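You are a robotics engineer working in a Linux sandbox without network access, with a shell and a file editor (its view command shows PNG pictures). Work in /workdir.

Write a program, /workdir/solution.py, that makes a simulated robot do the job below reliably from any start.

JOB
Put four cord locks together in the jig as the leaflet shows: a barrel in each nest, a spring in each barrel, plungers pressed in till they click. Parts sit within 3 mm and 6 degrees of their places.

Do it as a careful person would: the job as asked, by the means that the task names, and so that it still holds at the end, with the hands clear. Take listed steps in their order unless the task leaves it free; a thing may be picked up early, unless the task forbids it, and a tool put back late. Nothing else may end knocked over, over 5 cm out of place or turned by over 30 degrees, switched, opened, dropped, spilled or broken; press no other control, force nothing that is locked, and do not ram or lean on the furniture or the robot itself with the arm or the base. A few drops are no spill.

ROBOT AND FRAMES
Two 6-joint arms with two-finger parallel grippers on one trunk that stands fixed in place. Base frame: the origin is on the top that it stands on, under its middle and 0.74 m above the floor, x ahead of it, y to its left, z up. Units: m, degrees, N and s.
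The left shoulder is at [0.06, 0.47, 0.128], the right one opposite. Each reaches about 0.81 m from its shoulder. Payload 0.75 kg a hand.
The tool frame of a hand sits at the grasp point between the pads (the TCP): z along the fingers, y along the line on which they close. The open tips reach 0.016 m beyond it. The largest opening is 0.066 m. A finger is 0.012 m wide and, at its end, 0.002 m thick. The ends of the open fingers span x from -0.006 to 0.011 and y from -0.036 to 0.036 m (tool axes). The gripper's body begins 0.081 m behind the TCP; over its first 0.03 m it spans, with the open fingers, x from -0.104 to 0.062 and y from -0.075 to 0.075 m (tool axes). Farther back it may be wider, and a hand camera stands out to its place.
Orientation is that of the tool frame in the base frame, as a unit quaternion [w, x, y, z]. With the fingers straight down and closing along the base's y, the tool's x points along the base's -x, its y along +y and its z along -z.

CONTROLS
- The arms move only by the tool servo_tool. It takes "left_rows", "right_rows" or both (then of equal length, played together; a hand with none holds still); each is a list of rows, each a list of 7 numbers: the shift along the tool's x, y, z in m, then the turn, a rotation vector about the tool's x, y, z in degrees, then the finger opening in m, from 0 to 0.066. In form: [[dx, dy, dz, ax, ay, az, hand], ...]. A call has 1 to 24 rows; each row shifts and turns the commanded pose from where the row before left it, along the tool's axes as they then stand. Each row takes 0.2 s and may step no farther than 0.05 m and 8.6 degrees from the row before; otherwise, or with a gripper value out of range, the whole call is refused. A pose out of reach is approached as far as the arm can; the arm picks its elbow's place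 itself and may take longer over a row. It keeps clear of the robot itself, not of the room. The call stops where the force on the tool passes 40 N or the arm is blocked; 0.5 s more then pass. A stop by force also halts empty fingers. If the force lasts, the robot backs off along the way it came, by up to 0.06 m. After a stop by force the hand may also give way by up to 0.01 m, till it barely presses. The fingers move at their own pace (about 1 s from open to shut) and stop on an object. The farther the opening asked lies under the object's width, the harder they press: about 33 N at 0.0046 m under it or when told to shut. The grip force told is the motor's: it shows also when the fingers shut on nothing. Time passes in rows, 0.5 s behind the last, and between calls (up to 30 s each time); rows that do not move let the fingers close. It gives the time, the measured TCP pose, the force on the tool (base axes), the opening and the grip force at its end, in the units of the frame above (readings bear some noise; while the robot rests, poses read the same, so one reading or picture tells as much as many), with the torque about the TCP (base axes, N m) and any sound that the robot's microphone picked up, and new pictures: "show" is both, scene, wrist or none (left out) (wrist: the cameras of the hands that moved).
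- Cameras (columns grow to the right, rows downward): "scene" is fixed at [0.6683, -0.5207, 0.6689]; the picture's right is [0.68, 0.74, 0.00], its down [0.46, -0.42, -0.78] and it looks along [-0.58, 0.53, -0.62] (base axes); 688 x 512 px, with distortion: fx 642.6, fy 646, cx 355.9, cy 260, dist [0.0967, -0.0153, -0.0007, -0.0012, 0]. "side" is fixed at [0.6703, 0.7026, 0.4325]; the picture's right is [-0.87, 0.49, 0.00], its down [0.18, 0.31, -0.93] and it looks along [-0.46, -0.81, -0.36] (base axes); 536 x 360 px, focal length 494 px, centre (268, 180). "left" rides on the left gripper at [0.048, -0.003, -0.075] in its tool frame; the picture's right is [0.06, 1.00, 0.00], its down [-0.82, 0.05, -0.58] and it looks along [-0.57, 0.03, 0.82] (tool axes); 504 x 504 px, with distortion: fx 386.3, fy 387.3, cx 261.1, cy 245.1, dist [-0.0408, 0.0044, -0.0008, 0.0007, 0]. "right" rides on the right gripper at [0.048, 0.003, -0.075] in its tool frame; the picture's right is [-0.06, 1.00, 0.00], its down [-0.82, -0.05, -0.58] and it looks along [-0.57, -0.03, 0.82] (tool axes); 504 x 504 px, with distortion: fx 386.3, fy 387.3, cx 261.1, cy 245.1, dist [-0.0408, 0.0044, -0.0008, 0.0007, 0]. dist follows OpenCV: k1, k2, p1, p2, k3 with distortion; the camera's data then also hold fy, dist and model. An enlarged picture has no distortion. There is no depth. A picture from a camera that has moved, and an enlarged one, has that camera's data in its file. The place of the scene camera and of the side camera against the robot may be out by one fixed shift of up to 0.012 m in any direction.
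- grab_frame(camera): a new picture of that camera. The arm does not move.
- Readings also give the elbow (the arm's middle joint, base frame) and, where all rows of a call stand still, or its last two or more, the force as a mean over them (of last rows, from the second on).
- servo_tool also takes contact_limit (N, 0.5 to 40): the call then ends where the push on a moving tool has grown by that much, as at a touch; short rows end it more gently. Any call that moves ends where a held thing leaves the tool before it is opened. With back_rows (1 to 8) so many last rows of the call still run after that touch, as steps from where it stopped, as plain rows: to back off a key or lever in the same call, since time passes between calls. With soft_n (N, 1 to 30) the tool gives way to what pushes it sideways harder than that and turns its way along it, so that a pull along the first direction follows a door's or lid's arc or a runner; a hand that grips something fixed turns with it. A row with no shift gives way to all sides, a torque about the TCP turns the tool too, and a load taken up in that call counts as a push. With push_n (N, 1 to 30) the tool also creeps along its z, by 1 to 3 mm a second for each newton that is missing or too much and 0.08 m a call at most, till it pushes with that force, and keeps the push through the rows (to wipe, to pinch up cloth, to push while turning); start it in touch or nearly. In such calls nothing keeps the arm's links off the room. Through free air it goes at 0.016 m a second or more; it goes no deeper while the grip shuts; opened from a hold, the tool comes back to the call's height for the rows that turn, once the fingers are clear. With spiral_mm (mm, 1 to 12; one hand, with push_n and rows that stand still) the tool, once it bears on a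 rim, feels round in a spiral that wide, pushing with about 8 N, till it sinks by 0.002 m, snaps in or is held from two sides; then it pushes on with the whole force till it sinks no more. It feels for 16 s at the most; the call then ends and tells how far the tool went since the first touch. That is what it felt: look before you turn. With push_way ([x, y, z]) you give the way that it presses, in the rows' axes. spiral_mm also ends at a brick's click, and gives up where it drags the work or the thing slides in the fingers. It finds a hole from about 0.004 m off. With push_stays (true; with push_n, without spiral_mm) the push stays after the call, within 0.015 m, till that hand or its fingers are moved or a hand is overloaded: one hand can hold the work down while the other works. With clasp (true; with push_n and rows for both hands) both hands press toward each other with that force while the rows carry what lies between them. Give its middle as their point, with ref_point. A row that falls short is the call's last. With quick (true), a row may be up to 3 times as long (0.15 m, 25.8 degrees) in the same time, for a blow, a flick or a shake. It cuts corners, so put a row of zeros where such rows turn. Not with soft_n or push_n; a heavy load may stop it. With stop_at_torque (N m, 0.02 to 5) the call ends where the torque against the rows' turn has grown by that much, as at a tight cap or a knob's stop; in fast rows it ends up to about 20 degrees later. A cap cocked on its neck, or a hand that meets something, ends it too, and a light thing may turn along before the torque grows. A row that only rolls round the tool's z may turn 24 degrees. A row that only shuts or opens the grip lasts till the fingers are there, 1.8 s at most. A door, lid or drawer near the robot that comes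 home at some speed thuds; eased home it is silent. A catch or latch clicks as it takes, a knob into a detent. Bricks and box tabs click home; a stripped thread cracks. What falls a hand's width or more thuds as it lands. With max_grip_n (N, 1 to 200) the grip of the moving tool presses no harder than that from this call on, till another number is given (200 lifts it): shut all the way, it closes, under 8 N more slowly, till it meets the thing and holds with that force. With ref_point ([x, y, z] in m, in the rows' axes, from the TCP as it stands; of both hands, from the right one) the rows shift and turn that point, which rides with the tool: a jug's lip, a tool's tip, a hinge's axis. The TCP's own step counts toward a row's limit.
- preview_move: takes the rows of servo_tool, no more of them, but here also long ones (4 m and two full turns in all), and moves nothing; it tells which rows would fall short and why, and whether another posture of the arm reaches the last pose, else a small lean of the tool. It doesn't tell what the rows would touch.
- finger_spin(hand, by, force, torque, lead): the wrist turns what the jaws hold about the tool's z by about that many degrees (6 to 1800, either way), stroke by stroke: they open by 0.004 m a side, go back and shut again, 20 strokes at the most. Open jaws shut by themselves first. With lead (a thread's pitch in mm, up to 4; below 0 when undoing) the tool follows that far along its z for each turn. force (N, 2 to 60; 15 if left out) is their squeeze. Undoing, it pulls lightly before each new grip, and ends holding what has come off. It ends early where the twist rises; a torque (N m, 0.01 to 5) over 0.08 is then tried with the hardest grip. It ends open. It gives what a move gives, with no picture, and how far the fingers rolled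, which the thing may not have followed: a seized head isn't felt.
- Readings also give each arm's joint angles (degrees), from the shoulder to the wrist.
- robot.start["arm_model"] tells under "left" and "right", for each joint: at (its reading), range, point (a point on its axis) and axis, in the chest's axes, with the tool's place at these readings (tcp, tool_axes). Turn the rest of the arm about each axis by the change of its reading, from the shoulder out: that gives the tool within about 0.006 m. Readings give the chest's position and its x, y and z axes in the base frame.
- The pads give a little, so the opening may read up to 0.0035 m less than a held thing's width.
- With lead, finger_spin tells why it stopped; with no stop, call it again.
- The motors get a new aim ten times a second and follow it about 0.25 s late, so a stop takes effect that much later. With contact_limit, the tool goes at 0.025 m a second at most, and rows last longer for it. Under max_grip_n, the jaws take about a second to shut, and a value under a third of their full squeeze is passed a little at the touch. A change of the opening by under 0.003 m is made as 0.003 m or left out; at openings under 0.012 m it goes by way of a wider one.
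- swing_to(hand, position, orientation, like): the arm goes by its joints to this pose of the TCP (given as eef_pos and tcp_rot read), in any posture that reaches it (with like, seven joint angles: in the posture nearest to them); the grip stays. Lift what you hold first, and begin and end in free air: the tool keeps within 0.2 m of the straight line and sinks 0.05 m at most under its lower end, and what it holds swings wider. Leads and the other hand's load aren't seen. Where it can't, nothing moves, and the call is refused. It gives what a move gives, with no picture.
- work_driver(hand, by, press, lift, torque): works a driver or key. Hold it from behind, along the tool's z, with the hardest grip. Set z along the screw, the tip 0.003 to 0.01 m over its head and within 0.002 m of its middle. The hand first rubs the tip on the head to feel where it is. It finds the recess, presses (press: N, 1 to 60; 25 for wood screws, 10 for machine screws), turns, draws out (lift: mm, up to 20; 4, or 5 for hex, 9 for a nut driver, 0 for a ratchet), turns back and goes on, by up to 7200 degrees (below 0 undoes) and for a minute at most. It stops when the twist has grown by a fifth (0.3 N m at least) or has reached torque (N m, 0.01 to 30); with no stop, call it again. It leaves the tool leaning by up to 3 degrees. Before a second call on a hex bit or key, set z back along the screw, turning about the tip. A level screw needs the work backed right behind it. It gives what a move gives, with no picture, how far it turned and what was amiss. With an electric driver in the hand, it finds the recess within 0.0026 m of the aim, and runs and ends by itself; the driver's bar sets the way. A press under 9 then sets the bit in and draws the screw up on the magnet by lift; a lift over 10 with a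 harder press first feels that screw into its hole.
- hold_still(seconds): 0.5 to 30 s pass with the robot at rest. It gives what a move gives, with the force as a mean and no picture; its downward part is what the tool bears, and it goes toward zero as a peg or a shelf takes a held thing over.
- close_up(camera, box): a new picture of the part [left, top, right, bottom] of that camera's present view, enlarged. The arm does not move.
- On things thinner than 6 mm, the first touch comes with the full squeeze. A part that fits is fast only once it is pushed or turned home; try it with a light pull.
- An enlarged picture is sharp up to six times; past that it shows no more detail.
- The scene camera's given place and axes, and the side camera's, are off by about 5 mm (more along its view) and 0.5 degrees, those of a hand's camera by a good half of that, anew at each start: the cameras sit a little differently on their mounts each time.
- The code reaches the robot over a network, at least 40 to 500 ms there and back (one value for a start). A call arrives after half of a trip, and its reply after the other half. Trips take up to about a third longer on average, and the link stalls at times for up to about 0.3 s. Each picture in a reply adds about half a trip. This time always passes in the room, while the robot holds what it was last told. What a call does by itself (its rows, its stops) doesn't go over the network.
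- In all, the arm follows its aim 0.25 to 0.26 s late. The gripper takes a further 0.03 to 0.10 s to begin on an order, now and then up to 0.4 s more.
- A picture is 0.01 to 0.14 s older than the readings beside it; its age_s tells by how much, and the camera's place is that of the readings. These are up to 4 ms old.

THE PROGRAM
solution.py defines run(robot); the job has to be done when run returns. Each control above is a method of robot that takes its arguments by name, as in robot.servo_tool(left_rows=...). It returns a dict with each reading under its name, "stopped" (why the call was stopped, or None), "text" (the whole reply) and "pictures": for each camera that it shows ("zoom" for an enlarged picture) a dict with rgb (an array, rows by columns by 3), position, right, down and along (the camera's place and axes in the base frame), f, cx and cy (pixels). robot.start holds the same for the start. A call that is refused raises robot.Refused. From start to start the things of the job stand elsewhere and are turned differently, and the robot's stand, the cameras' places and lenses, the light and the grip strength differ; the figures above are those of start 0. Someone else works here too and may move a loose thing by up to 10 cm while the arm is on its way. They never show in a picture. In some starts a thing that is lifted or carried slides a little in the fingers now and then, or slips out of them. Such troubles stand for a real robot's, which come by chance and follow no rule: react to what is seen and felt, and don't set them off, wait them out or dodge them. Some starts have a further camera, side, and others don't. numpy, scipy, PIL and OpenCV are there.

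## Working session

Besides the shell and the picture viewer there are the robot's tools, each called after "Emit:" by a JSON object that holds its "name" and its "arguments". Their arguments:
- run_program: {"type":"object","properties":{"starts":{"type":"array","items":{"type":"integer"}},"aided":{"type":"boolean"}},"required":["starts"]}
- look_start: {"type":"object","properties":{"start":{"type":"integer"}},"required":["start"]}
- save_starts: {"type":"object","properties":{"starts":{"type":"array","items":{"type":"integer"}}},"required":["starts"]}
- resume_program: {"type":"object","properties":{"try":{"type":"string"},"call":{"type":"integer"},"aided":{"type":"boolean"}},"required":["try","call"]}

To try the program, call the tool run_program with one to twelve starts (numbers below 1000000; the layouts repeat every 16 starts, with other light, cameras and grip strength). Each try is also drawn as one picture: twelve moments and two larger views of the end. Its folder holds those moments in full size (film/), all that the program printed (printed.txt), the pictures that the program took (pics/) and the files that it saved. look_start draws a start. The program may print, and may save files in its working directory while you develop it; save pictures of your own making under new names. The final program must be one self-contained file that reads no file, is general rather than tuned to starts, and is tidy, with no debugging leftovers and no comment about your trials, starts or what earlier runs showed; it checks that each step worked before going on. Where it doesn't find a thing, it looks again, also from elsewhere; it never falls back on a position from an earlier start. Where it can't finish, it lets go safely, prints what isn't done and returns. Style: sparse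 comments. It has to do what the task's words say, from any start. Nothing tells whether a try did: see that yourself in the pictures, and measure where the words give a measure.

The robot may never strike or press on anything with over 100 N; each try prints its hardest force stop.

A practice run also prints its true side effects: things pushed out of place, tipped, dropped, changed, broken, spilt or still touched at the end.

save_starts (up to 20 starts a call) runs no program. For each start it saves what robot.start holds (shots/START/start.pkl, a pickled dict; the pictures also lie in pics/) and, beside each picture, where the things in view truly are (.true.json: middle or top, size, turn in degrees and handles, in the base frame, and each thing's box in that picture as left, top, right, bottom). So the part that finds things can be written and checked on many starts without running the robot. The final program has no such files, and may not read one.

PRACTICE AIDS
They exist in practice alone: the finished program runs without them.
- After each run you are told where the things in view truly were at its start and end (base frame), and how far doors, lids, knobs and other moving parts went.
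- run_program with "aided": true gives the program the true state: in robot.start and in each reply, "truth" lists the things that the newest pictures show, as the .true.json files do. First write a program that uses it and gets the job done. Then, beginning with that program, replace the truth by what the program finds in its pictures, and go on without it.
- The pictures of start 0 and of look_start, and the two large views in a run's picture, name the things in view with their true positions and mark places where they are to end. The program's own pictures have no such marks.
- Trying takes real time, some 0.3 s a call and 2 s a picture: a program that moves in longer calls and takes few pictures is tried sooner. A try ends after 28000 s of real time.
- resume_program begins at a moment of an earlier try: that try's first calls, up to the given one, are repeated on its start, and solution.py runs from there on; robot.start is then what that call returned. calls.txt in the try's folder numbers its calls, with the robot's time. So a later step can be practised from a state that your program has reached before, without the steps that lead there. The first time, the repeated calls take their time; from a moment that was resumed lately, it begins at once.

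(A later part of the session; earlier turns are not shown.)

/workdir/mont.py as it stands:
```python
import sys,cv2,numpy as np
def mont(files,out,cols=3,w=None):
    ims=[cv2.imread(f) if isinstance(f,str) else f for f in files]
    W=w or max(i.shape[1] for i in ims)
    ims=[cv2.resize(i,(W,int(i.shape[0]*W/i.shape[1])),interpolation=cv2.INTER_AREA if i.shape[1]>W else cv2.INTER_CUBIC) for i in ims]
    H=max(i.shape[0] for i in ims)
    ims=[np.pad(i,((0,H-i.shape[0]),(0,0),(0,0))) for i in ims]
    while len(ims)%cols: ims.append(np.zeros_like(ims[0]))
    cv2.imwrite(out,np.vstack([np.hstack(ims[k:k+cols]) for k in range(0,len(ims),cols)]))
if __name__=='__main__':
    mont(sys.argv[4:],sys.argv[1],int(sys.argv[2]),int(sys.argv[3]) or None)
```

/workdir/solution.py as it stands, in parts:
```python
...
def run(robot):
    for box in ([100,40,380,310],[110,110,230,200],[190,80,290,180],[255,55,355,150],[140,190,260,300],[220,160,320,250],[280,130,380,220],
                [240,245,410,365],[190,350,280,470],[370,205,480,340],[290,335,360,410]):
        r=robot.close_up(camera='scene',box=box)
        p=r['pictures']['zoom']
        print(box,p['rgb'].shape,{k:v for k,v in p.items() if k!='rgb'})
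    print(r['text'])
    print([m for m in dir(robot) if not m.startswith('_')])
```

View /workdir/tmp/a.png

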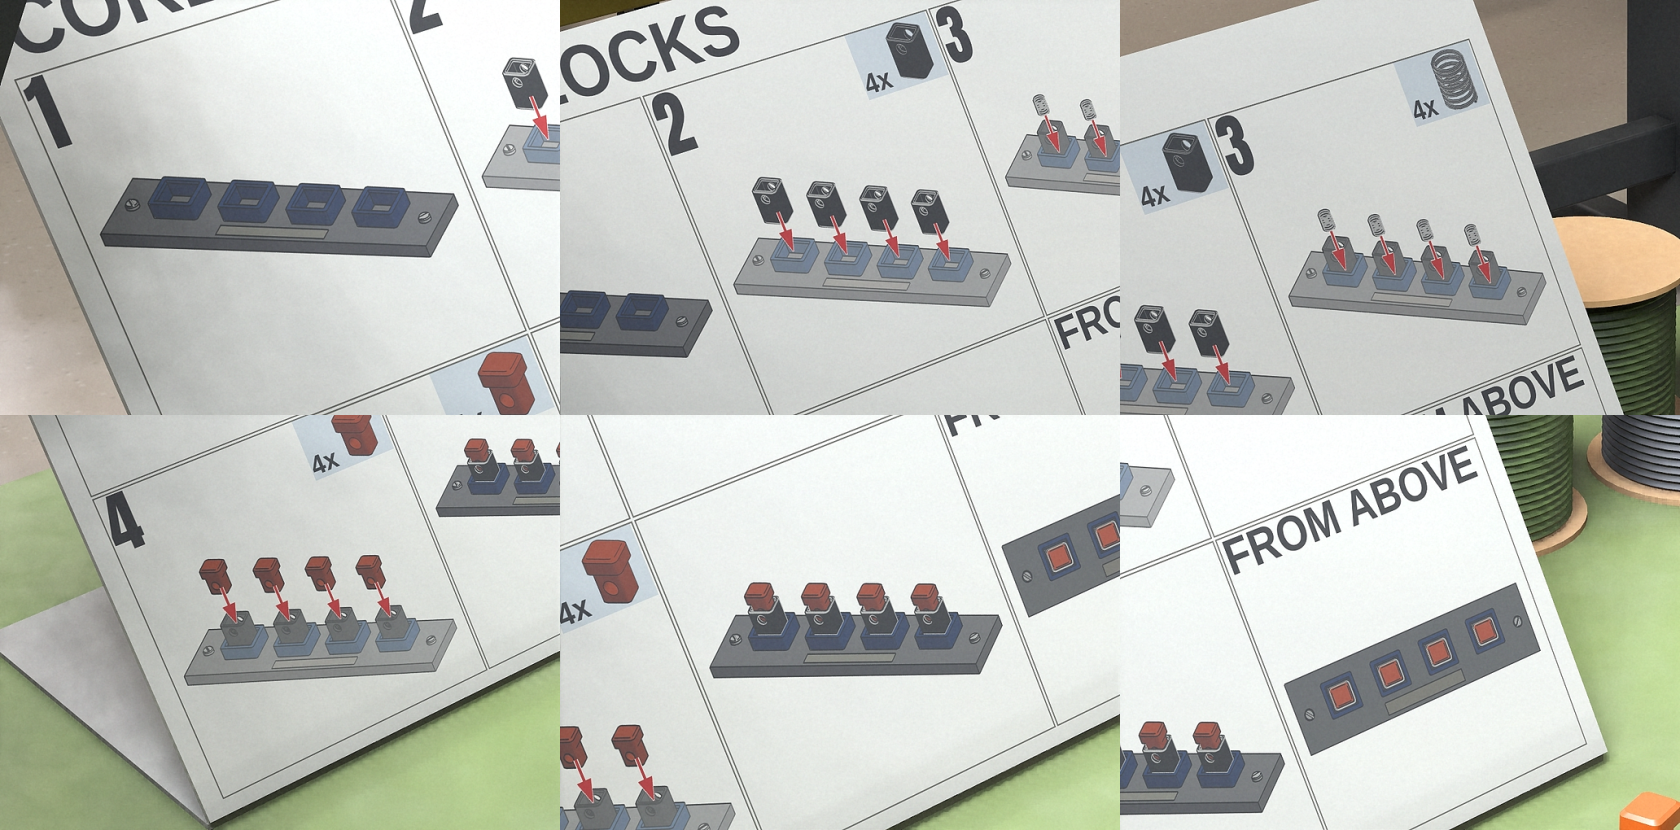

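View /workdir/tmp/b.png

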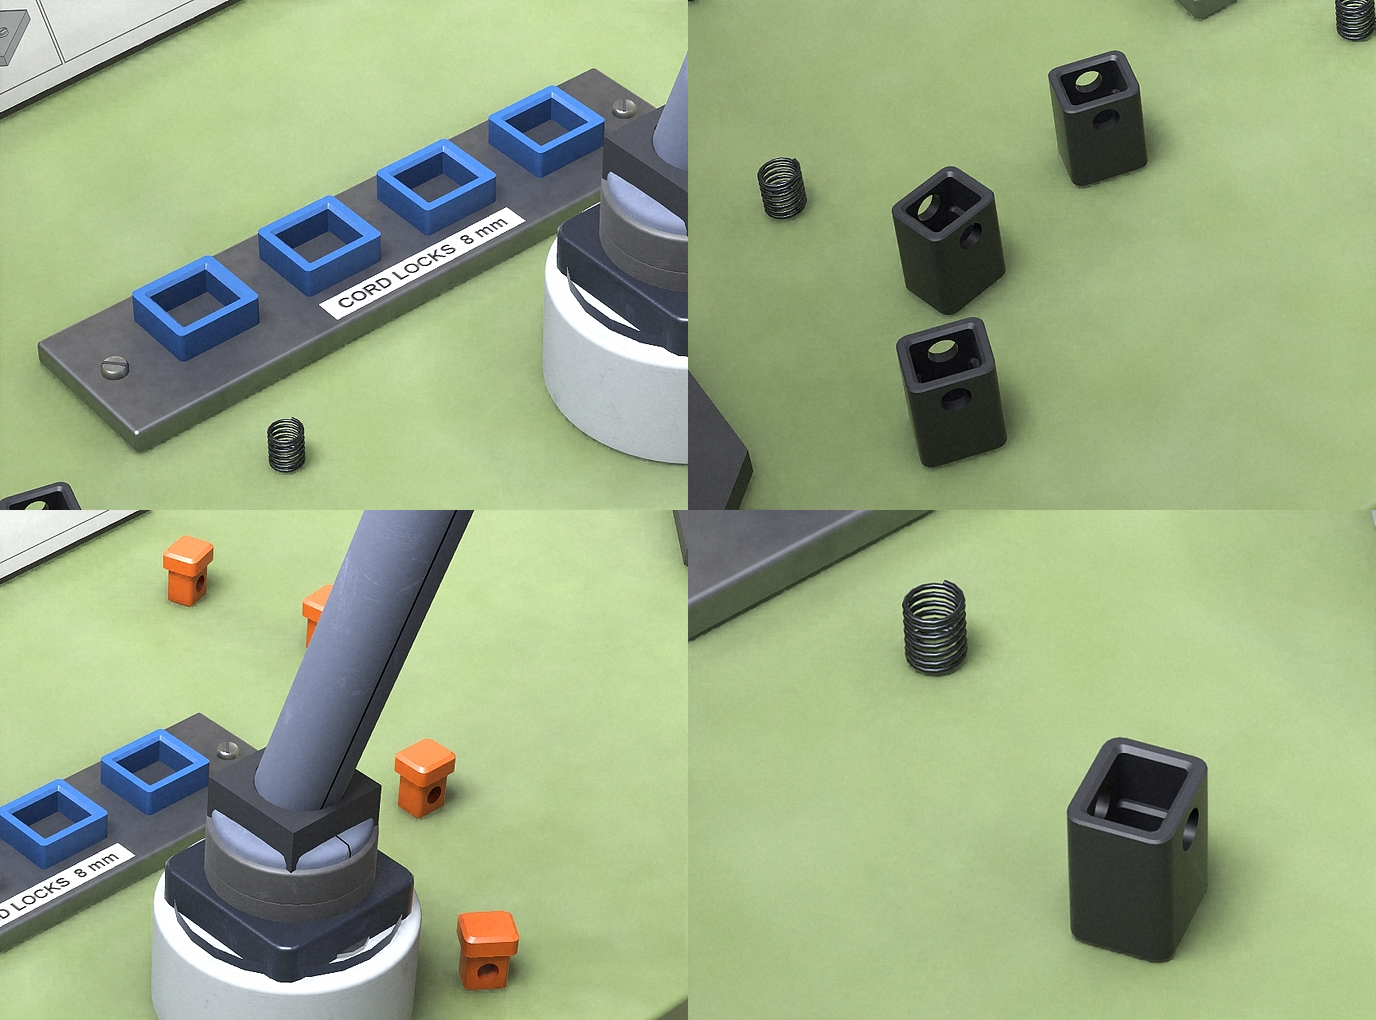

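```bash
cd /workdir; cat > geo0.py <<'EOF'
import pickle,json,numpy as np,cv2
np.set_printoptions(precision=3,suppress=True,linewidth=200)
def K(p): return np.array([[p['f'],0,p['cx']],[0,p.get('fy',p['f']),p['cy']],[0,0,1.]])
def R(p): return np.array([p['right'],p['down'],p['along']]).T
def proj(p,X):
    Xc=(np.asarray(X,float).reshape(-1,3)-p['position'])@R(p)
    return cv2.projectPoints(Xc,np.zeros(3),np.zeros(3),K(p),np.array(p.get('dist',np.zeros(5)),float))[0].reshape(-1,2)
def top(p,z=0.0,res=0.001):
    xs=np.arange(0.55,-0.35,-res); ys=np.arange(0.5,-0.5,-res)
    X,Y=np.meshgrid(xs,ys,indexing='ij')
    uv=proj(p,np.c_[X.ravel(),Y.ravel(),np.full(X.size,z)]).reshape(*X.shape,2).astype(np.float32)
    return cv2.remap(p['rgb'][...,::-1],uv[...,0],uv[...,1],cv2.INTER_LINEAR)
if __name__=='__main__':
    from mont import mont
    ims=[]
    for i in range(16):
        d=pickle.load(open(f'shots/{i}/start.pkl','rb'))
        print(i,{k:(p.get('model'),p['f'],p['rgb'].shape[:2],np.round(p.get('dist',0),2)) for k,p in d['pictures'].items() if k!='right'})
        im=top(d['pictures']['scene'],0.015,0.002).copy()
        for x in np.arange(-0.3,0.55,0.1): cv2.line(im,(0,int((0.55-x)/0.002)),(500,int((0.55-x)/0.002)),(0,0,255) if abs(x)<1e-6 else (255,255,255),1)
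        for y in np.arange(-0.4,0.5,0.1): cv2.line(im,(int((0.5-y)/0.002),0),(int((0.5-y)/0.002),500),(0,0,255) if abs(y)<1e-6 else (255,255,255),1)
        cv2.putText(im,str(i),(5,25),0,0.8,(0,255,255),2)
        ims.append(im)
    mont(ims,'tmp/a.png',4,400)
EOF
python3 geo0.py
```

```text
0 {'scene': ('radial', 642.6, (512, 688), array([ 0.1 , -0.02, -0.  , -0.  ,  0.  ])), 'left': ('radial', 386.3, (504, 504), array([-0.04,  0.  , -0.  ,  0.  ,  0.  ])), 'side': (None, 494.5, (360, 536), np.int64(0))}
1 {'scene': ('radial', 681.0, (512, 688), array([ 0.1 , -0.02, -0.  , -0.  ,  0.  ])), 'left': ('radial', 386.3, (504, 504), array([-0.04,  0.  , -0.  ,  0.  ,  0.  ])), 'side': (None, 494.5, (360, 536), np.int64(0))}
2 {'scene': ('radial', 658.4, (512, 688), array([ 0.1 , -0.02, -0.  , -0.  ,  0.  ])), 'left': ('radial', 386.3, (504, 504), array([-0.04,  0.  , -0.  ,  0.  ,  0.  ])), 'side': (None, 401.0, (360, 536), np.int64(0))}
3 {'scene': ('radial', 551.1, (512, 688), array([ 0.1 , -0.02, -0.  , -0.  ,  0.  ])), 'left': ('radial', 386.3, (504, 504), array([-0.04,  0.  , -0.  ,  0.  ,  0.  ])), 'side': (None, 494.5, (360, 536), np.int64(0))}
4 {'scene': ('radial', 681.0, (512, 688), array([ 0.1 , -0.02, -0.  , -0.  ,  0.  ])), 'left': ('radial', 386.3, (504, 504), array([-0.04,  0.  , -0.  ,  0.  ,  0.  ])), 'side': (None, 494.5, (360, 536), np.int64(0))}
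5 {'scene': ('radial', 681.0, (512, 688), array([ 0.1 , -0.02, -0.  , -0.  ,  0.  ])), 'left': ('radial', 386.3, (504, 504), array([-0.04,  0.  , -0.  ,  0.  ,  0.  ])), 'side': (None, 494.5, (360, 536), np.int64(0))}
6 {'scene': ('radial', 561.7, (512, 688), array([ 0.1 , -0.02, -0.  , -0.  ,  0.  ])), 'left': ('radial', 386.3, (504, 504), array([-0.04,  0.  , -0.  ,  0.  ,  0.  ])), 'side': (None, 494.5, (360, 536), np.int64(0))}
7 {'scene': ('radial', 591.0, (512, 688), array([ 0.1 , -0.02, -0.  , -0.  ,  0.  ])), 'left': ('radial', 386.3, (504, 504), array([-0.04,  0.  , -0.  ,  0.  ,  0.  ])), 'side': (None, 494.5, (360, 536), np.int64(0))}
8 {'scene': ('radial', 537.1, (512, 688), array([ 0.1 , -0.02, -0.  , -0.  ,  0.  ])), 'left': ('radial', 386.3, (504, 504), array([-0.04,  0.  , -0.  ,  0.  ,  0.  ])), 'side': (None, 494.5, (360, 536), np.int64(0))}
9 {'scene': ('radial', 522.1, (512, 688), array([ 0.1 , -0.02, -0.  , -0.  ,  0.  ])), 'left': ('radial', 386.3, (504, 504), array([-0.04,  0.  , -0.  ,  0.  ,  0.  ])), 'side': (None, 494.5, (360, 536), np.int64(0))}
10 {'scene': ('radial', 681.0, (512, 688), array([ 0.1 , -0.02, -0.  , -0.  ,  0.  ])), 'left': ('radial', 386.3, (504, 504), array([-0.04,  0.  , -0.  ,  0.  ,  0.  ])), 'side': (None, 494.5, (360, 536), np.int64(0))}
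11 {'scene': ('radial', 565.4, (512, 688), array([ 0.1 , -0.02, -0.  , -0.  ,  0.  ])), 'left': ('radial', 386.3, (504, 504), array([-0.04,  0.  , -0.  ,  0.  ,  0.  ])), 'side': (None, 406.4, (360, 536), np.int64(0))}
12 {'scene': ('radial', 510.7, (512, 688), array([ 0.1 , -0.02, -0.  , -0.  ,  0.  ])), 'left': ('radial', 386.3, (504, 504), array([-0.04,  0.  , -0.  ,  0.  ,  0.  ])), 'side': (None, 494.5, (360, 536), np.int64(0))}
13 {'scene': ('radial', 533.5, (512, 688), array([ 0.1 , -0.02, -0.  , -0.  ,  0.  ])), 'left': ('radial', 386.3, (504, 504), array([-0.04,  0.  , -0.  ,  0.  ,  0.  ])), 'side': (None, 494.5, (360, 536), np.int64(0))}
14 {'scene': ('radial', 586.2, (512, 688), array([ 0.1 , -0.02, -0.  , -0.  ,  0.  ])), 'left': ('radial', 386.3, (504, 504), array([-0.04,  0.  , -0.  ,  0.  ,  0.  ])), 'side': (None, 485.7, (360, 536), np.int64(0))}
15 {'scene': ('radial', 586.5, (512, 688), array([ 0.1 , -0.02, -0.  , -0.  ,  0.  ])), 'left': ('radial', 386.3, (504, 504), array([-0.04,  0.  , -0.  ,  0.  ,  0.  ])), 'side': (None, 365.0, (360, 536), np.int64(0))}
```

View /workdir/tmp/a.png

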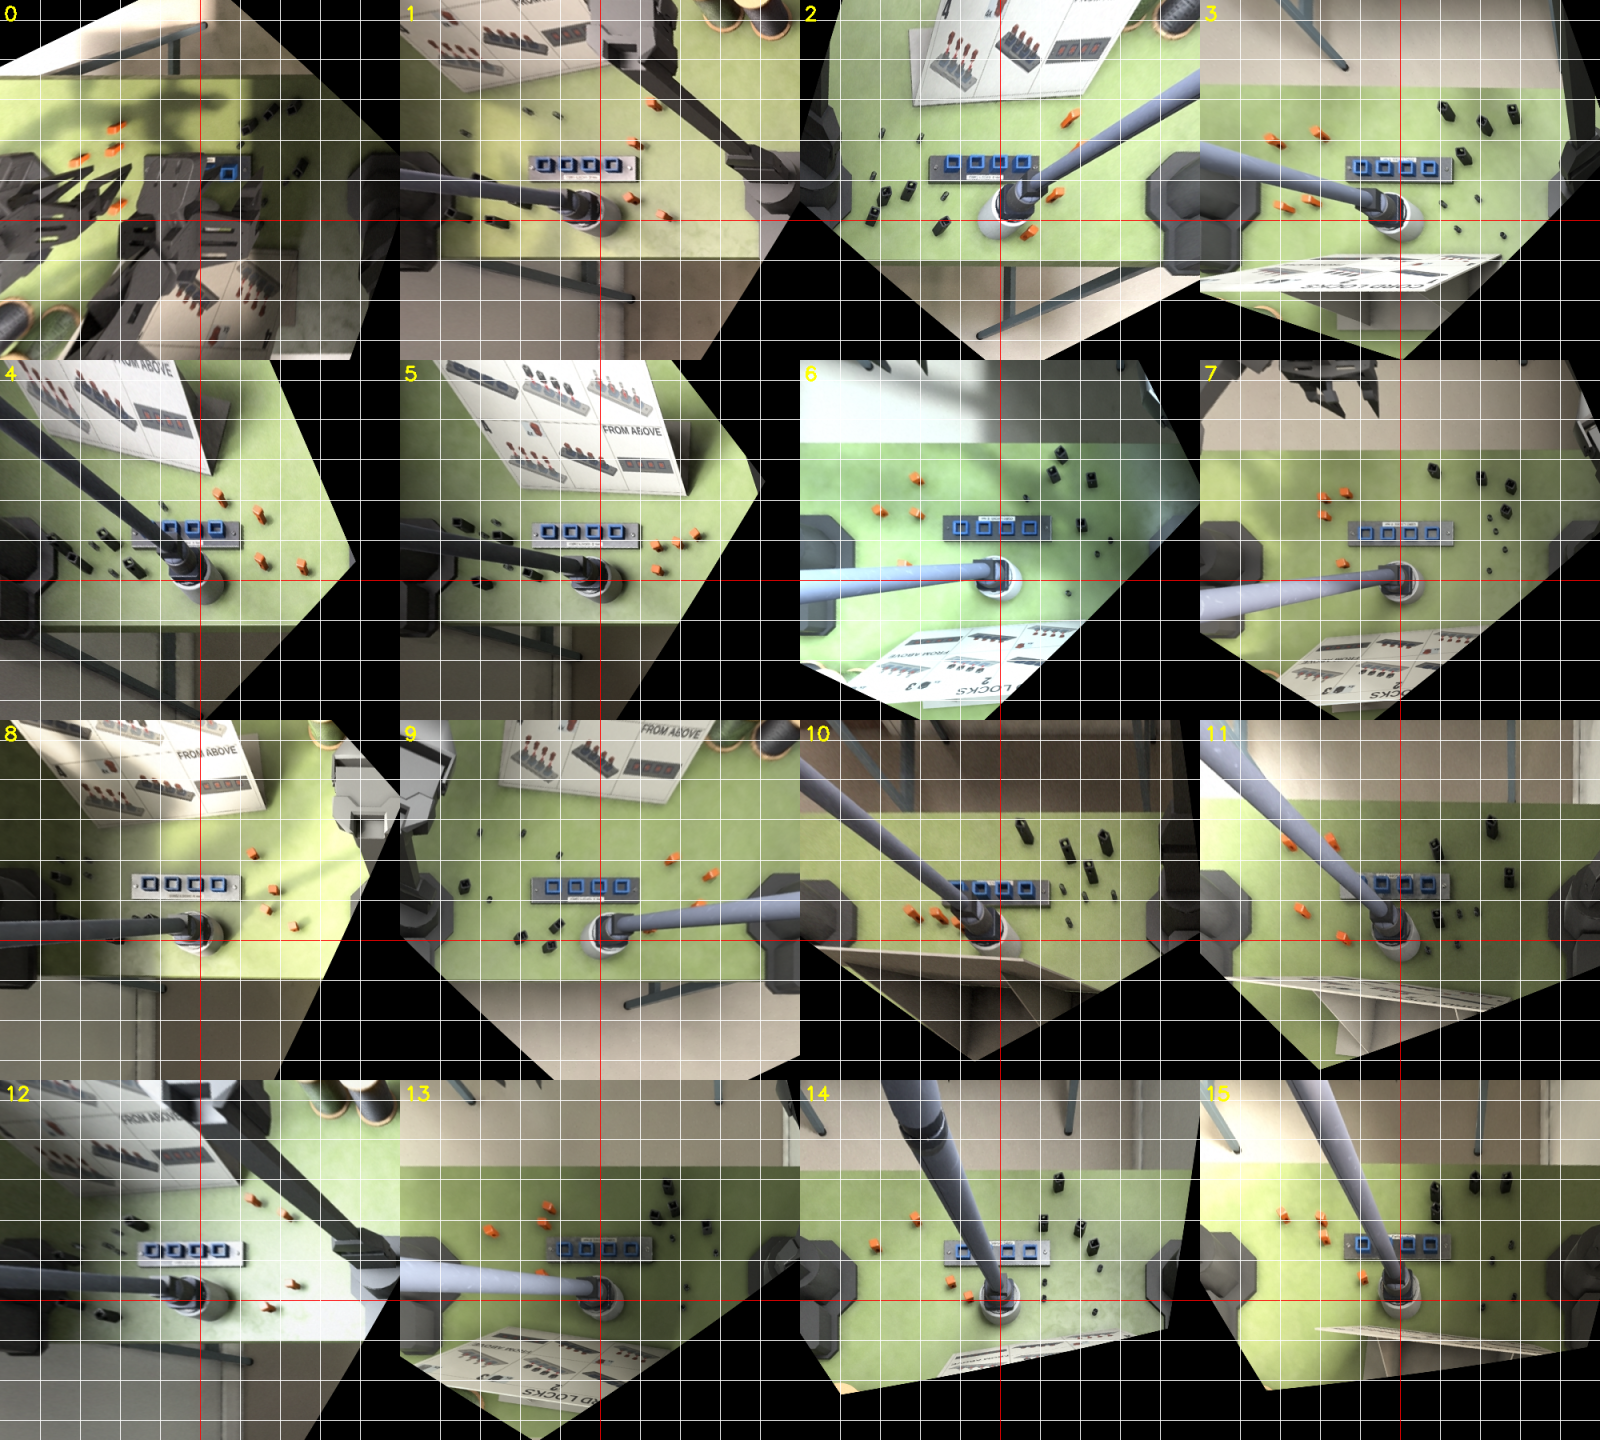

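```bash
cd /workdir; cat > tri.py <<'EOF'
from geo0 import *
def ray(p,uv):
    n=cv2.undistortPoints(np.array([[uv]],float),K(p),np.array(p.get('dist',np.zeros(5)),float))[0,0]
    d=R(p)@np.r_[n,1]; return p['position'],d/np.linalg.norm(d)
def tri(obs):
    A=np.zeros((3,3));b=np.zeros(3)
    for s,uv in obs:
        p=pickle.load(open(f'shots/{s}/start.pkl','rb'))['pictures']['scene']
        o,d=ray(p,uv);M=np.eye(3)-np.outer(d,d);A+=M;b+=M@o
    return np.linalg.solve(A,b)
print('ring',tri([(14,(308,181)),(5,(198,58)),(9,(603,110)),(8,(230,128)),(15,(227,62))]))
print('collar',tri([(14,(360,368)),(5,(347,338)),(9,(420,295)),(8,(355,318)),(15,(317,342))]))
print('base',tri([(14,(361,398)),(5,(349,372)),(9,(417,312)),(8,(358,336)),(15,(319,372))]))
for s in (2,14):
    p=pickle.load(open(f'shots/{s}/start.pkl','rb'))['pictures']['side']
    cv2.imwrite(f'tmp/s{s}.png',p['rgb'][...,::-1])
EOF
python3 tri.py; python3 mont.py tmp/a.png 3 536 shots/{1,2,3,8,12,14}/pics/000_side.png
```

```text
ring [-0.162 -0.004  0.573]
collar [-0.001 -0.001  0.097]
base [-0.    -0.003  0.028]
```

View /workdir/tmp/a.png

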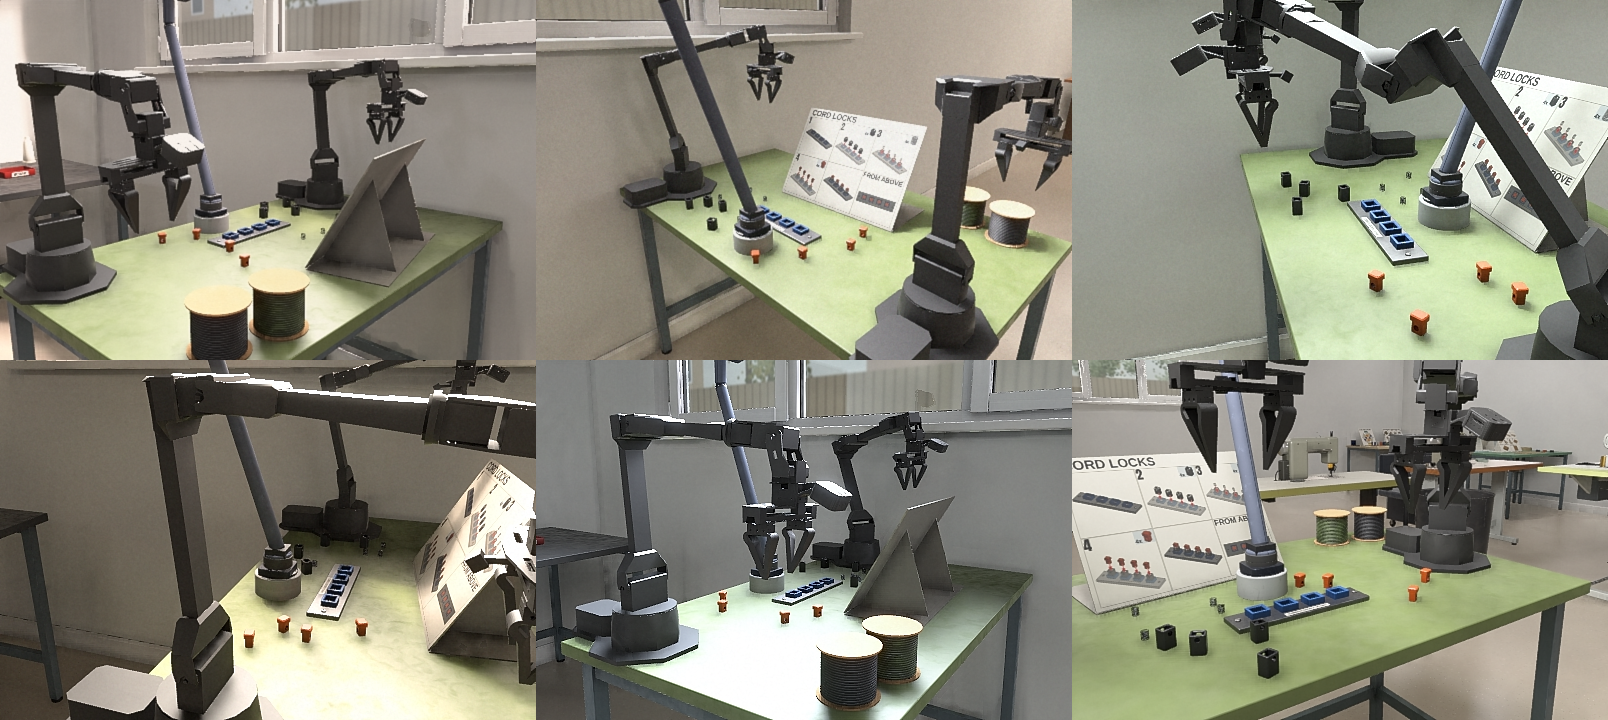

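```bash
cd /workdir; cat > solution.py <<'EOF'
import numpy as np, pickle
from scipy.spatial.transform import Rotation as Rot
np.set_printoptions(precision=2,suppress=True,linewidth=200)
def pose(r,h):
    q=r[h+'_tcp_rot']; return np.array(r[h+'_eef_pos']),Rot.from_quat([q[1],q[2],q[3],q[0]]).as_matrix()
def down(yaw): return Rot.from_euler('z',yaw,degrees=True).as_matrix()@np.diag([-1.,1,-1])
def rows(p0,R0,p1,R1,op,step=0.03,n=None):
    rv=Rot.from_matrix(R0.T@R1).as_rotvec()
    n=n or int(max(1,np.ceil(np.linalg.norm(p1-p0)/step),np.ceil(np.degrees(np.linalg.norm(rv))/7)))
    out=[]
    for k in range(n):
        Rk=R0@Rot.from_rotvec(rv*k/n).as_matrix()
        out.append([float(v) for v in np.r_[Rk.T@(p1-p0)/n,np.degrees(rv)/n,op]])
    return out
def run(robot):
    h='right'
    r=robot.start
    pc,Rc=pose(r,h)
    log=[]
    def go(p1,R1,op=0.04,tag='',**k):
        nonlocal pc,Rc,r
        p1=np.array(p1,float)
        r=robot.servo_tool(**{h+'_rows':rows(pc,Rc,p1,R1,op)},**k)
        pc,Rc=p1,R1
        p,Rm=pose(r,h)
        print(tag,'t',r['time_s'],'cmd',pc*1000,'err',(p-pc)*1000,'rot',Rot.from_matrix(Rm@Rc.T).as_rotvec(degrees=True),'F',r[h+'_ft_force'],'q',r[h+'_joint angles'],r['stopped'],r[h+'_opening'])
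        log.append(r)
    go([0.14,-0.05,0.2],down(0),show='wrist')
    print(r['text']); print(r.keys())
    go([0.125,-0.03,0.12],down(0),show='wrist')
    go([0.125,-0.03,0.07],down(0),show='both')
    for i in range(2): go(pc,Rc,tag='zero')
    for ax in range(3):
        for s in (1,-1,-1,1):
            for i in range(4):
                d=np.zeros(3);d[ax]=s*0.001
                go(pc+d,Rc,tag='xyz'[ax]+str(s))
    go(pc,Rc,show='wrist')
    go(pc,Rc,op=0.0,show='wrist')
    go(pc,Rc,op=0.0,show='wrist')
    r=robot.close_up(camera=h,box=[160,130,360,330])
    go(pc,Rc,op=0.024,show='wrist')
    pickle.dump(log,open('log.pkl','wb'))
EOF
```

```text
(no output)
```

Emit:
{"name": "run_program", "arguments": {"starts": [3], "aided": true}}

```text
start 3: the program ran to its end; ended at 61 s after 58 calls; force stops 0; side effects: none; picture: runs/003_start3/film.png
truly, at the start (base frame, m): cord lock barrel middle [0.265, -0.283, 0.016], turned 96.0 degrees; steel spring middle [0.059, -0.191, 0.008], turned 62.0 degrees; cord lock barrel middle [0.27, -0.114, 0.016], turned 80.0 degrees; steel spring middle [0.044, -0.102, 0.008], turned 115.0 degrees; cord lock barrel middle [0.235, -0.21, 0.016], turned 64.0 degrees; steel spring middle [-0.034, -0.255, 0.008], turned 66.0 degrees; cord lock barrel middle [0.159, -0.159, 0.016], turned 97.0 degrees; steel spring middle [-0.019, -0.14, 0.008], turned 70.0 degrees; cord lock plunger middle [0.21, 0.202, 0.014], turned 120.0 degrees; cord lock plunger middle [0.191, 0.314, 0.014], turned 121.0 degrees; cord lock plunger middle [0.043, 0.221, 0.014], turned 85.0 degrees; cord lock plunger middle [0.027, 0.289, 0.014], turned 79.0 degrees
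truly, at the end (base frame, m): cord lock barrel middle [0.265, -0.283, 0.016], turned 96.0 degrees; steel spring middle [0.059, -0.191, 0.008], turned 62.0 degrees; cord lock barrel middle [0.27, -0.114, 0.016], turned 80.0 degrees; steel spring middle [0.044, -0.102, 0.008], turned 115.0 degrees; cord lock barrel middle [0.235, -0.21, 0.016], turned 64.0 degrees; steel spring middle [-0.034, -0.255, 0.008], turned 66.0 degrees; cord lock barrel middle [0.159, -0.159, 0.016], turned 97.0 degrees; steel spring middle [-0.019, -0.14, 0.008], turned 70.0 degrees; cord lock plunger middle [0.21, 0.202, 0.014], turned 120.0 degrees; cord lock plunger middle [0.191, 0.314, 0.014], turned 121.0 degrees; cord lock plunger middle [0.043, 0.221, 0.014], turned 85.0 degrees; cord lock plunger middle [0.027, 0.289, 0.014], turned 79.0 degrees; leaflet middle [-0.178, -0.041, 0.133], turned 91.0 degrees
5 -8.5] rot [-1.03 -0.46 -0.23] F [-0.7, -7.2, -4.7] q [81.7, 22.3, 0.0, 90.8, -0.5, 67.9, 82.0] None 0.04
z-1 t 44.2 cmd [125. -30.  73.] err [ 0.5 -3.3 -7.2] rot [-1.03 -0.46 -0.23] F [-2.5, -10.0, -3.3] q [81.7, 22.3, 0.0, 90.8, -0.5, 67.9, 82.0] None 0.04
z-1 t 45.2 cmd [125. -30.  72.] err [ 0.5 -3.  -6. ] rot [-0.92 -0.46 -0.23] F [-1.3, -4.6, -1.3] q [81.7, 22.3, 0.0, 90.7, -0.5, 67.9, 82.0] None 0.04
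z-1 t 46.2 cmd [125. -30.  71.] err [ 0.9 -2.9 -4.8] rot [-0.92 -0.46 -0.23] F [-1.1, -4.7, -0.9] q [81.7, 22.3, 0.0, 90.7, -0.5, 67.9, 82.0] None 0.04
z-1 t 47.2 cmd [125. -30.  70.] err [ 0.9 -2.6 -3.7] rot [-0.92 -0.46 -0.23] F [-0.9, -3.0, 0.6] q [81.7, 22.3, 0.0, 90.7, -0.5, 67.8, 82.0] None 0.04
z-1 t 48.1 cmd [125. -30.  69.] err [ 0.9 -1.8 -2.8] rot [-0.57 -0.46 -0.23] F [0.5, 5.6, 2.4] q [81.7, 22.3, 0.0, 90.7, -0.5, 67.6, 82.0] None 0.04
z-1 t 49.1 cmd [125. -30.  68.] err [ 1.  -1.6 -1.9] rot [-0.46 -0.46 -0.23] F [-0.5, 0.5, 2.5] q [81.7, 22.3, 0.0, 90.7, -0.5, 67.5, 82.0] None 0.04
z-1 t 50.1 cmd [125. -30.  67.] err [ 0.8 -0.9 -0.9] rot [-0.34 -0.46 -0.23] F [0.5, -0.3, 2.5] q [81.7, 22.3, 0.0, 90.7, -0.5, 67.3, 82.0] None 0.04
z-1 t 51.1 cmd [125. -30.  66.] err [ 1.2 -0.3 -0.1] rot [-0.23 -0.46 -0.23] F [0.9, 3.2, 3.7] q [81.7, 22.3, 0.0, 90.7, -0.5, 67.1, 82.0] None 0.04
z1 t 52.1 cmd [125. -30.  67.] err [ 1.2 -0.4 -1.4] rot [-0.23 -0.46 -0.23] F [-0.3, 2.0, 2.8] q [81.7, 22.3, 0.0, 90.7, -0.5, 67.1, 82.0] None 0.04
z1 t 53.0 cmd [125. -30.  68.] err [ 1.2 -0.5 -2.5] rot [-0.23 -0.46 -0.23] F [-0.8, 3.4, 1.7] q [81.7, 22.3, 0.0, 90.8, -0.5, 67.1, 82.0] None 0.04
z1 t 54.0 cmd [125. -30.  69.] err [ 1.3 -0.6 -3.6] rot [-0.23 -0.46 -0.23] F [0.2, 1.4, -0.3] q [81.7, 22.3, 0.0, 90.8, -0.5, 67.1, 82.0] None 0.04
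z1 t 55.0 cmd [125. -30.  70.] err [ 1.3 -0.8 -4.6] rot [-0.34 -0.46 -0.23] F [-1.1, -2.2, -0.9] q [81.6, 22.3, 0.0, 90.8, -0.5, 67.1, 82.0] None 0.04
 t 56.0 cmd [125. -30.  70.] err [ 1.3 -0.8 -4.5] rot [-0.34 -0.46 -0.23] F [-0.2, -2.2, -1.5] q [81.6, 22.3, 0.0, 90.8, -0.5, 67.1, 82.0] None 0.04
 t 57.7 cmd [125. -30.  70.] err [ 1.5 -0.9 -4.5] rot [-0.34 -0.46 -0.23] F [0.1, 0.5, -0.8] q [81.6, 22.3, 0.0, 90.8, -0.6, 67.2, 82.0] None 0.0
 t 58.9 cmd [125. -30.  70.] err [ 1.4 -1.  -4.5] rot [-0.34 -0.46 -0.23] F [1.2, 1.3, -0.1] q [81.6, 22.3, 0.0, 90.8, -0.6, 67.2, 82.0] None 0.0
 t 60.8 cmd [125. -30.  70.] err [ 1.6 -1.1 -4.6] rot [-0.34 -0.57 -0.23] F [0.2, -1.2, 0.0] q [81.7, 22.3, 0.0, 90.8, -0.6, 67.2, 82.0] None 0.024
```

```bash
cd /workdir; D=$(ls -d runs/* | tail -1); cut -c1-330 $D/printed.txt; ls $D $D/pics
```

```text
 t 2.7 cmd [140. -50. 200.] err [ 0.7 -5.2 -1.3] rot [-0.46 -0.34 -0.11] F [-1.9, -13.8, -5.2] q [79.2, 12.6, 0.0, 79.2, -0.3, 88.5, 79.2] None 0.04
time_s: 2.7
left_eef_pos: [0.3512, 0.0435, 0.2139]
left_tcp_rot: [-0.005, 0.0, 1.0, 0.006]
left_ft_force: [8.8, -12.8, 7.9]
left_wrist_torque: [0.29, 0.14, 0.04]
left_opening: 0.066
left_gripper_force: 0.0
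left_joint angles: [55.6, 38.2, 0.0, 35.0, 0.2, 107.7, 55.6]
left_elbow: [0.191, 0.2781, 0.327]
right_eef_pos: [0.1407, -0.0552, 0.1987]
right_tcp_rot: [0.003, 0.001, 1.0, -0.004]
right_ft_force: [-1.9, -13.8, -5.2]
right_wrist_torque: [-0.39, 0.15, 0.04]
right_opening: 0.04
right_gripper_force: 0.1
right_joint angles: [79.2, 12.6, 0.0, 79.2, -0.3, 88.5, 79.2]
right_elbow: [0.083, -0.348, 0.408]
right joints allow a turn about the tool's z of: [90.0, -250.0]
chest position: [-0.0001, -0.0001, 0.1279]
chest axes: [[1.0, 0.0, 0.0], [0.0, 1.0, 0.0], [0.0, 0.0, 1.0]]
dict_keys(['stopped', 'text', 'time_s', 'left_eef_pos', 'left_tcp_rot', 'left_ft_force', 'left_wrist_torque', 'left_opening', 'left_gripper_force', 'left_joint angles', 'left_elbow', 'right_eef_pos', 'right_tcp_rot', 'right_ft_force', 'right_wrist_torque', 'right_opening', 'right_gripper_force', 'right_joint angles', 'right_elbo
 t 4.2 cmd [125. -30. 120.] err [ 1.8 -1.2  3.9] rot [ 0.46 -0.46 -0.11] F [1.0, 3.0, 5.5] q [81.5, 18.3, 0.0, 85.2, -0.4, 76.0, 81.7] None 0.04
 t 5.5 cmd [125. -30.  70.] err [1.8 1.  4.2] rot [ 0.46 -0.46 -0.11] F [1.8, 2.7, 5.6] q [81.6, 21.6, 0.0, 90.1, -0.4, 67.9, 81.8] None 0.04
zero t 6.8 cmd [125. -30.  70.] err [1.7 0.9 3.4] rot [ 0.34 -0.46 -0.11] F [0.8, 2.9, 5.7] q [81.6, 21.7, 0.0, 90.2, -0.4, 67.7, 81.8] None 0.04
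zero t 7.8 cmd [125. -30.  70.] err [1.7 0.7 3.1] rot [ 0.34 -0.46 -0.11] F [0.7, 2.3, 5.3] q [81.6, 21.7, 0.0, 90.3, -0.4, 67.7, 81.8] None 0.04
x1 t 8.8 cmd [126. -30.  70.] err [0.4 0.3 2.5] rot [ 0.23 -0.46 -0.11] F [0.6, 4.4, 5.3] q [81.6, 21.7, 0.0, 90.3, -0.4, 67.7, 81.8] None 0.04
x1 t 9.8 cmd [127. -30.  70.] err [-0.5  0.2  2.2] rot [ 0.23 -0.46 -0.11] F [-1.7, -2.4, 2.9] q [81.6, 21.7, 0.0, 90.3, -0.4, 67.7, 81.8] None 0.04
x1 t 10.8 cmd [128. -30.  70.] err [-0.3  0.1  2.3] rot [ 0.23 -0.46 -0.23] F [-1.3, -2.8, 2.9] q [81.4, 21.7, 0.0, 90.4, -0.4, 67.7, 81.7] None 0.04
x1 t 11.7 cmd [129. -30.  70.] err [-0.6 -0.1  1.9] rot [ 0.11 -0.46 -0.11] F [0.0, -1.7, 3.1] q [81.3, 21.7, 0.0, 90.4, -0.4, 67.7, 81.6] None 0.04
x-1 t 12.7 cmd [128. -30.  70.] err [ 0.5 -0.2  1.7] rot [ 0.11 -0.46 -0.23] F [0.1, -1.0, 2.3] q [81.3, 21.8, 0.0, 90.4, -0.4, 67.7, 81.6] None 0.04
x-1 t 13.7 cmd [127. -30.  70.] err [ 1.5 -0.3  1.5] rot [ 0.11 -0.46 -0.23] F [-0.9, -3.8, 2.2] q [81.3, 21.8, 0.0, 90.4, -0.4, 67.7, 81.6] None 0.04
x-1 t 14.7 cmd [126. -30.  70.] err [ 2.5 -0.3  1.4] rot [ 0.11 -0.46 -0.11] F [0.4, 0.8, 2.7] q [81.3, 21.8, 0.0, 90.4, -0.4, 67.7, 81.6] None 0.04
x-1 t 15.7 cmd [125. -30.  70.] err [ 2.8 -0.4  1.2] rot [ 0.11 -0.46 -0.11] F [1.3, 3.9, 3.7] q [81.4, 21.8, 0.0, 90.4, -0.4, 67.7, 81.7] None 0.04
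x-1 t 16.6 cmd [124. -30.  70.] err [ 2.2 -0.2  1.1] rot [ 0.   -0.46 -0.23] F [1.7, -0.3, 3.5] q [81.6, 21.8, 0.0, 90.5, -0.4, 67.6, 81.9] None 0.04
x-1 t 17.6 cmd [123. -30.  70.] err [ 3.1 -0.2  0.9] rot [ 0.   -0.46 -0.11] F [0.3, -0.1, 3.3] q [81.7, 21.8, 0.0, 90.5, -0.4, 67.6, 81.9] None 0.04
x-1 t 18.6 cmd [122. -30.  70.] err [ 2.6 -0.2  0.5] rot [ 0.   -0.46 -0.23] F [1.2, 0.9, 3.8] q [81.8, 21.8, 0.0, 90.5, -0.4, 67.6, 82.1] None 0.04
x-1 t 19.6 cmd [121. -30.  70.] err [ 3.1 -0.2  0.3] rot [ 0.   -0.46 -0.23] F [1.0, 4.6, 4.3] q [81.9, 21.9, 0.0, 90.5, -0.5, 67.6, 82.2] None 0.04
x1 t 20.6 cmd [122. -30.  70.] err [ 1.9 -0.3  0.1] rot [-0.11 -0.46 -0.23] F [1.4, 4.6, 4.4] q [81.9, 21.9, 0.0, 90.6, -0.5, 67.6, 82.2] None 0.04
x1 t 21.6 cmd [123. -30.  70.] err [ 0.9 -0.4 -0.1] rot [-0.11 -0.46 -0.11] F [0.5, -0.6, 2.4] q [81.9, 21.9, 0.0, 90.6, -0.5, 67.6, 82.2] None 0.04
x1 t 22.6 cmd [124. -30.  70.] err [ 0.  -0.5 -0.3] rot [-0.11 -0.46 -0.23] F [-1.1, -0.9, 2.9] q [81.9, 21.9, 0.0, 90.6, -0.5, 67.6, 82.2] None 0.04
x1 t 23.5 cmd [125. -30.  70.] err [ 0.2 -0.8 -0.3] rot [-0.11 -0.46 -0.23] F [0.8, 3.4, 2.8] q [81.8, 21.9, 0.0, 90.6, -0.5, 67.6, 82.1] None 0.04
y1 t 24.5 cmd [125. -29.  70.] err [ 0.3 -1.9 -0.5] rot [-0.23 -0.46 -0.23] F [-1.5, -6.1, 0.1] q [81.8, 21.9, 0.0, 90.6, -0.5, 67.6, 82.1] None 0.04
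y1 t 25.5 cmd [125. -28.  70.] err [ 0.4 -2.8 -0.4] rot [-0.11 -0.46 -0.23] F [-2.5, -15.1, -2.1] q [81.8, 21.9, 0.0, 90.6, -0.5, 67.6, 82.1] None 0.04
y1 t 26.5 cmd [125. -27.  70.] err [ 0.5 -2.3 -1.1] rot [-0.11 -0.46 -0.23] F [-3.3, -15.4, -2.7] q [81.7, 22.2, 0.0, 90.3, -0.5, 67.6, 82.1] None 0.04
y1 t 27.5 cmd [125. -26.  70.] err [ 0.6 -3.  -0.8] rot [-0.11 -0.46 -0.23] F [-2.7, -15.0, -2.2] q [81.7, 22.2, 0.0, 90.2, -0.5, 67.6, 82.1] None 0.04
y-1 t 28.5 cmd [125. -27.  70.] err [ 0.7 -1.8 -1.4] rot [-0.11 -0.46 -0.23] F [-2.3, -14.4, -1.6] q [81.7, 22.3, 0.0, 90.1, -0.5, 67.6, 82.1] None 0.04
y-1 t 29.5 cmd [125. -28.  70.] err [ 0.9 -0.6 -1.4] rot [-0.11 -0.46 -0.23] F [-0.4, -5.8, -0.5] q [81.7, 22.4, 0.0, 90.1, -0.5, 67.6, 82.1] None 0.04
y-1 t 30.4 cmd [125. -29.  70.] err [ 0.9  0.4 -1.4] rot [-0.11 -0.46 -0.23] F [-0.6, 3.0, 2.1] q [81.7, 22.4, 0.0, 90.1, -0.5, 67.6, 82.1] None 0.04
y-1 t 31.4 cmd [125. -30.  70.] err [ 0.8  0.  -2.9] rot [-0.46 -0.34 -0.23] F [0.3, 8.8, 3.9] q [81.7, 22.4, 0.0, 90.3, -0.5, 67.6, 82.1] None 0.04
y-1 t 32.4 cmd [125. -31.  70.] err [ 0.6 -0.6 -4.4] rot [-0.69 -0.46 -0.23] F [0.2, 10.9, 1.9] q [81.7, 22.4, 0.0, 90.7, -0.5, 67.6, 82.1] None 0.04
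y-1 t 33.4 cmd [125. -32.  70.] err [ 0.6  0.1 -4.6] rot [-0.69 -0.46 -0.23] F [0.1, 9.5, 2.0] q [81.7, 22.4, 0.0, 90.7, -0.5, 67.6, 82.1] None 0.04
y-1 t 34.4 cmd [125. -33.  70.] err [ 0.5  0.4 -5.6] rot [-0.8  -0.34 -0.23] F [0.4, 10.9, 3.3] q [81.7, 22.4, 0.0, 90.9, -0.5, 67.4, 82.0] None 0.04
y-1 t 35.4 cmd [125. -34.  70.] err [ 0.4  0.6 -6.5] rot [-0.92 -0.34 -0.23] F [0.5, 11.7, 1.6] q [81.7, 22.3, 0.0, 91.2, -0.5, 67.3, 82.0] None 0.04
y1 t 36.4 cmd [125. -33.  70.] err [ 0.5 -0.7 -6.7] rot [-0.92 -0.34 -0.23] F [-0.1, 7.1, 0.8] q [81.7, 22.3, 0.0, 91.2, -0.5, 67.3, 82.0] None 0.04
y1 t 37.3 cmd [125. -32.  70.] err [ 0.5 -1.7 -6.6] rot [-0.92 -0.34 -0.23] F [-0.8, -4.4, -3.0] q [81.7, 22.3, 0.0, 91.2, -0.5, 67.3, 82.0] None 0.04
y1 t 38.3 cmd [125. -31.  70.] err [ 0.6 -2.6 -6.4] rot [-0.92 -0.34 -0.23] F [-0.2, -4.0, -2.8] q [81.7, 22.3, 0.0, 91.2, -0.5, 67.3, 82.0] None 0.04
y1 t 39.3 cmd [125. -30.  70.] err [ 0.6 -3.4 -6.3] rot [-0.8  -0.34 -0.23] F [-1.0, -7.9, -2.1] q [81.7, 22.3, 0.0, 91.2, -0.5, 67.3, 82.0] None 0.04
z1 t 40.3 cmd [125. -30.  71.] err [ 0.6 -3.2 -7. ] rot [-0.8  -0.34 -0.23] F [-1.8, -10.1, -4.5] q [81.7, 22.3, 0.0, 91.1, -0.5, 67.3, 82.0] None 0.04
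z1 t 41.3 cmd [125. -30.  72.] err [ 0.8 -3.4 -7.1] rot [-0.92 -0.34 -0.23] F [-1.9, -10.1, -5.1] q [81.7, 22.3, 0.0, 91.0, -0.5, 67.6, 82.0] None 0.04
z1 t 42.2 cmd [125. -30.  73.] err [ 0.8 -3.4 -7.8] rot [-0.92 -0.34 -0.23] F [-0.9, -9.3, -5.0] q [81.7, 22.3, 0.0, 90.9, -0.5, 67.7, 82.0] None 0.04
z1 t 43.2 cmd [125. -30.  74.] err [ 0.4 -3.5 -8.5] rot [-1.03 -0.46 -0.23] F [-0.7, -7.2, -4.7] q [81.7, 22.3, 0.0, 90.8, -0.5, 67.9, 82.0] None 0.04
z-1 t 44.2 cmd [125. -30.  73.] err [ 0.5 -3.3 -7.2] rot [-1.03 -0.46 -0.23] F [-2.5, -10.0, -3.3] q [81.7, 22.3, 0.0, 90.8, -0.5, 67.9, 82.0] None 0.04
z-1 t 45.2 cmd [125. -30.  72.] err [ 0.5 -3.  -6. ] rot [-0.92 -0.46 -0.23] F [-1.3, -4.6, -1.3] q [81.7, 22.3, 0.0, 90.7, -0.5, 67.9, 82.0] None 0.04
z-1 t 46.2 cmd [125. -30.  71.] err [ 0.9 -2.9 -4.8] rot [-0.92 -0.46 -0.23] F [-1.1, -4.7, -0.9] q [81.7, 22.3, 0.0, 90.7, -0.5, 67.9, 82.0] None 0.04
z-1 t 47.2 cmd [125. -30.  70.] err [ 0.9 -2.6 -3.7] rot [-0.92 -0.46 -0.23] F [-0.9, -3.0, 0.6] q [81.7, 22.3, 0.0, 90.7, -0.5, 67.8, 82.0] None 0.04
z-1 t 48.1 cmd [125. -30.  69.] err [ 0.9 -1.8 -2.8] rot [-0.57 -0.46 -0.23] F [0.5, 5.6, 2.4] q [81.7, 22.3, 0.0, 90.7, -0.5, 67.6, 82.0] None 0.04
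z-1 t 49.1 cmd [125. -30.  68.] err [ 1.  -1.6 -1.9] rot [-0.46 -0.46 -0.23] F [-0.5, 0.5, 2.5] q [81.7, 22.3, 0.0, 90.7, -0.5, 67.5, 82.0] None 0.04
z-1 t 50.1 cmd [125. -30.  67.] err [ 0.8 -0.9 -0.9] rot [-0.34 -0.46 -0.23] F [0.5, -0.3, 2.5] q [81.7, 22.3, 0.0, 90.7, -0.5, 67.3, 82.0] None 0.04
z-1 t 51.1 cmd [125. -30.  66.] err [ 1.2 -0.3 -0.1] rot [-0.23 -0.46 -0.23] F [0.9, 3.2, 3.7] q [81.7, 22.3, 0.0, 90.7, -0.5, 67.1, 82.0] None 0.04
z1 t 52.1 cmd [125. -30.  67.] err [ 1.2 -0.4 -1.4] rot [-0.23 -0.46 -0.23] F [-0.3, 2.0, 2.8] q [81.7, 22.3, 0.0, 90.7, -0.5, 67.1, 82.0] None 0.04
z1 t 53.0 cmd [125. -30.  68.] err [ 1.2 -0.5 -2.5] rot [-0.23 -0.46 -0.23] F [-0.8, 3.4, 1.7] q [81.7, 22.3, 0.0, 90.8, -0.5, 67.1, 82.0] None 0.04
z1 t 54.0 cmd [125. -30.  69.] err [ 1.3 -0.6 -3.6] rot [-0.23 -0.46 -0.23] F [0.2, 1.4, -0.3] q [81.7, 22.3, 0.0, 90.8, -0.5, 67.1, 82.0] None 0.04
z1 t 55.0 cmd [125. -30.  70.] err [ 1.3 -0.8 -4.6] rot [-0.34 -0.46 -0.23] F [-1.1, -2.2, -0.9] q [81.6, 22.3, 0.0, 90.8, -0.5, 67.1, 82.0] None 0.04
 t 56.0 cmd [125. -30.  70.] err [ 1.3 -0.8 -4.5] rot [-0.34 -0.46 -0.23] F [-0.2, -2.2, -1.5] q [81.6, 22.3, 0.0, 90.8, -0.5, 67.1, 82.0] None 0.04
 t 57.7 cmd [125. -30.  70.] err [ 1.5 -0.9 -4.5] rot [-0.34 -0.46 -0.23] F [0.1, 0.5, -0.8] q [81.6, 22.3, 0.0, 90.8, -0.6, 67.2, 82.0] None 0.0
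 t 58.9 cmd [125. -30.  70.] err [ 1.4 -1.  -4.5] rot [-0.34 -0.46 -0.23] F [1.2, 1.3, -0.1] q [81.6, 22.3, 0.0, 90.8, -0.6, 67.2, 82.0] None 0.0
 t 60.8 cmd [125. -30.  70.] err [ 1.6 -1.1 -4.6] rot [-0.34 -0.57 -0.23] F [0.2, -1.2, 0.0] q [81.7, 22.3, 0.0, 90.8, -0.6, 67.2, 82.0] None 0.024
runs/003_start3:
calls.txt
film
film.png
log.pkl
pics
printed.txt
solution.py

runs/003_start3/pics:
000_left.json
000_left.png
000_right.json
000_right.png
000_scene.json
000_scene.png
000_side.json
000_side.png
001_right.json
001_right.png
002_right.json
002_right.png
003_right.json
003_right.png
003_scene.json
003_scene.png
062_right.json
062_right.png
063_right.json
063_right.png
065_right.json
065_right.png
066_zoom.json
066_zoom.png
067_right.json
067_right.png
```

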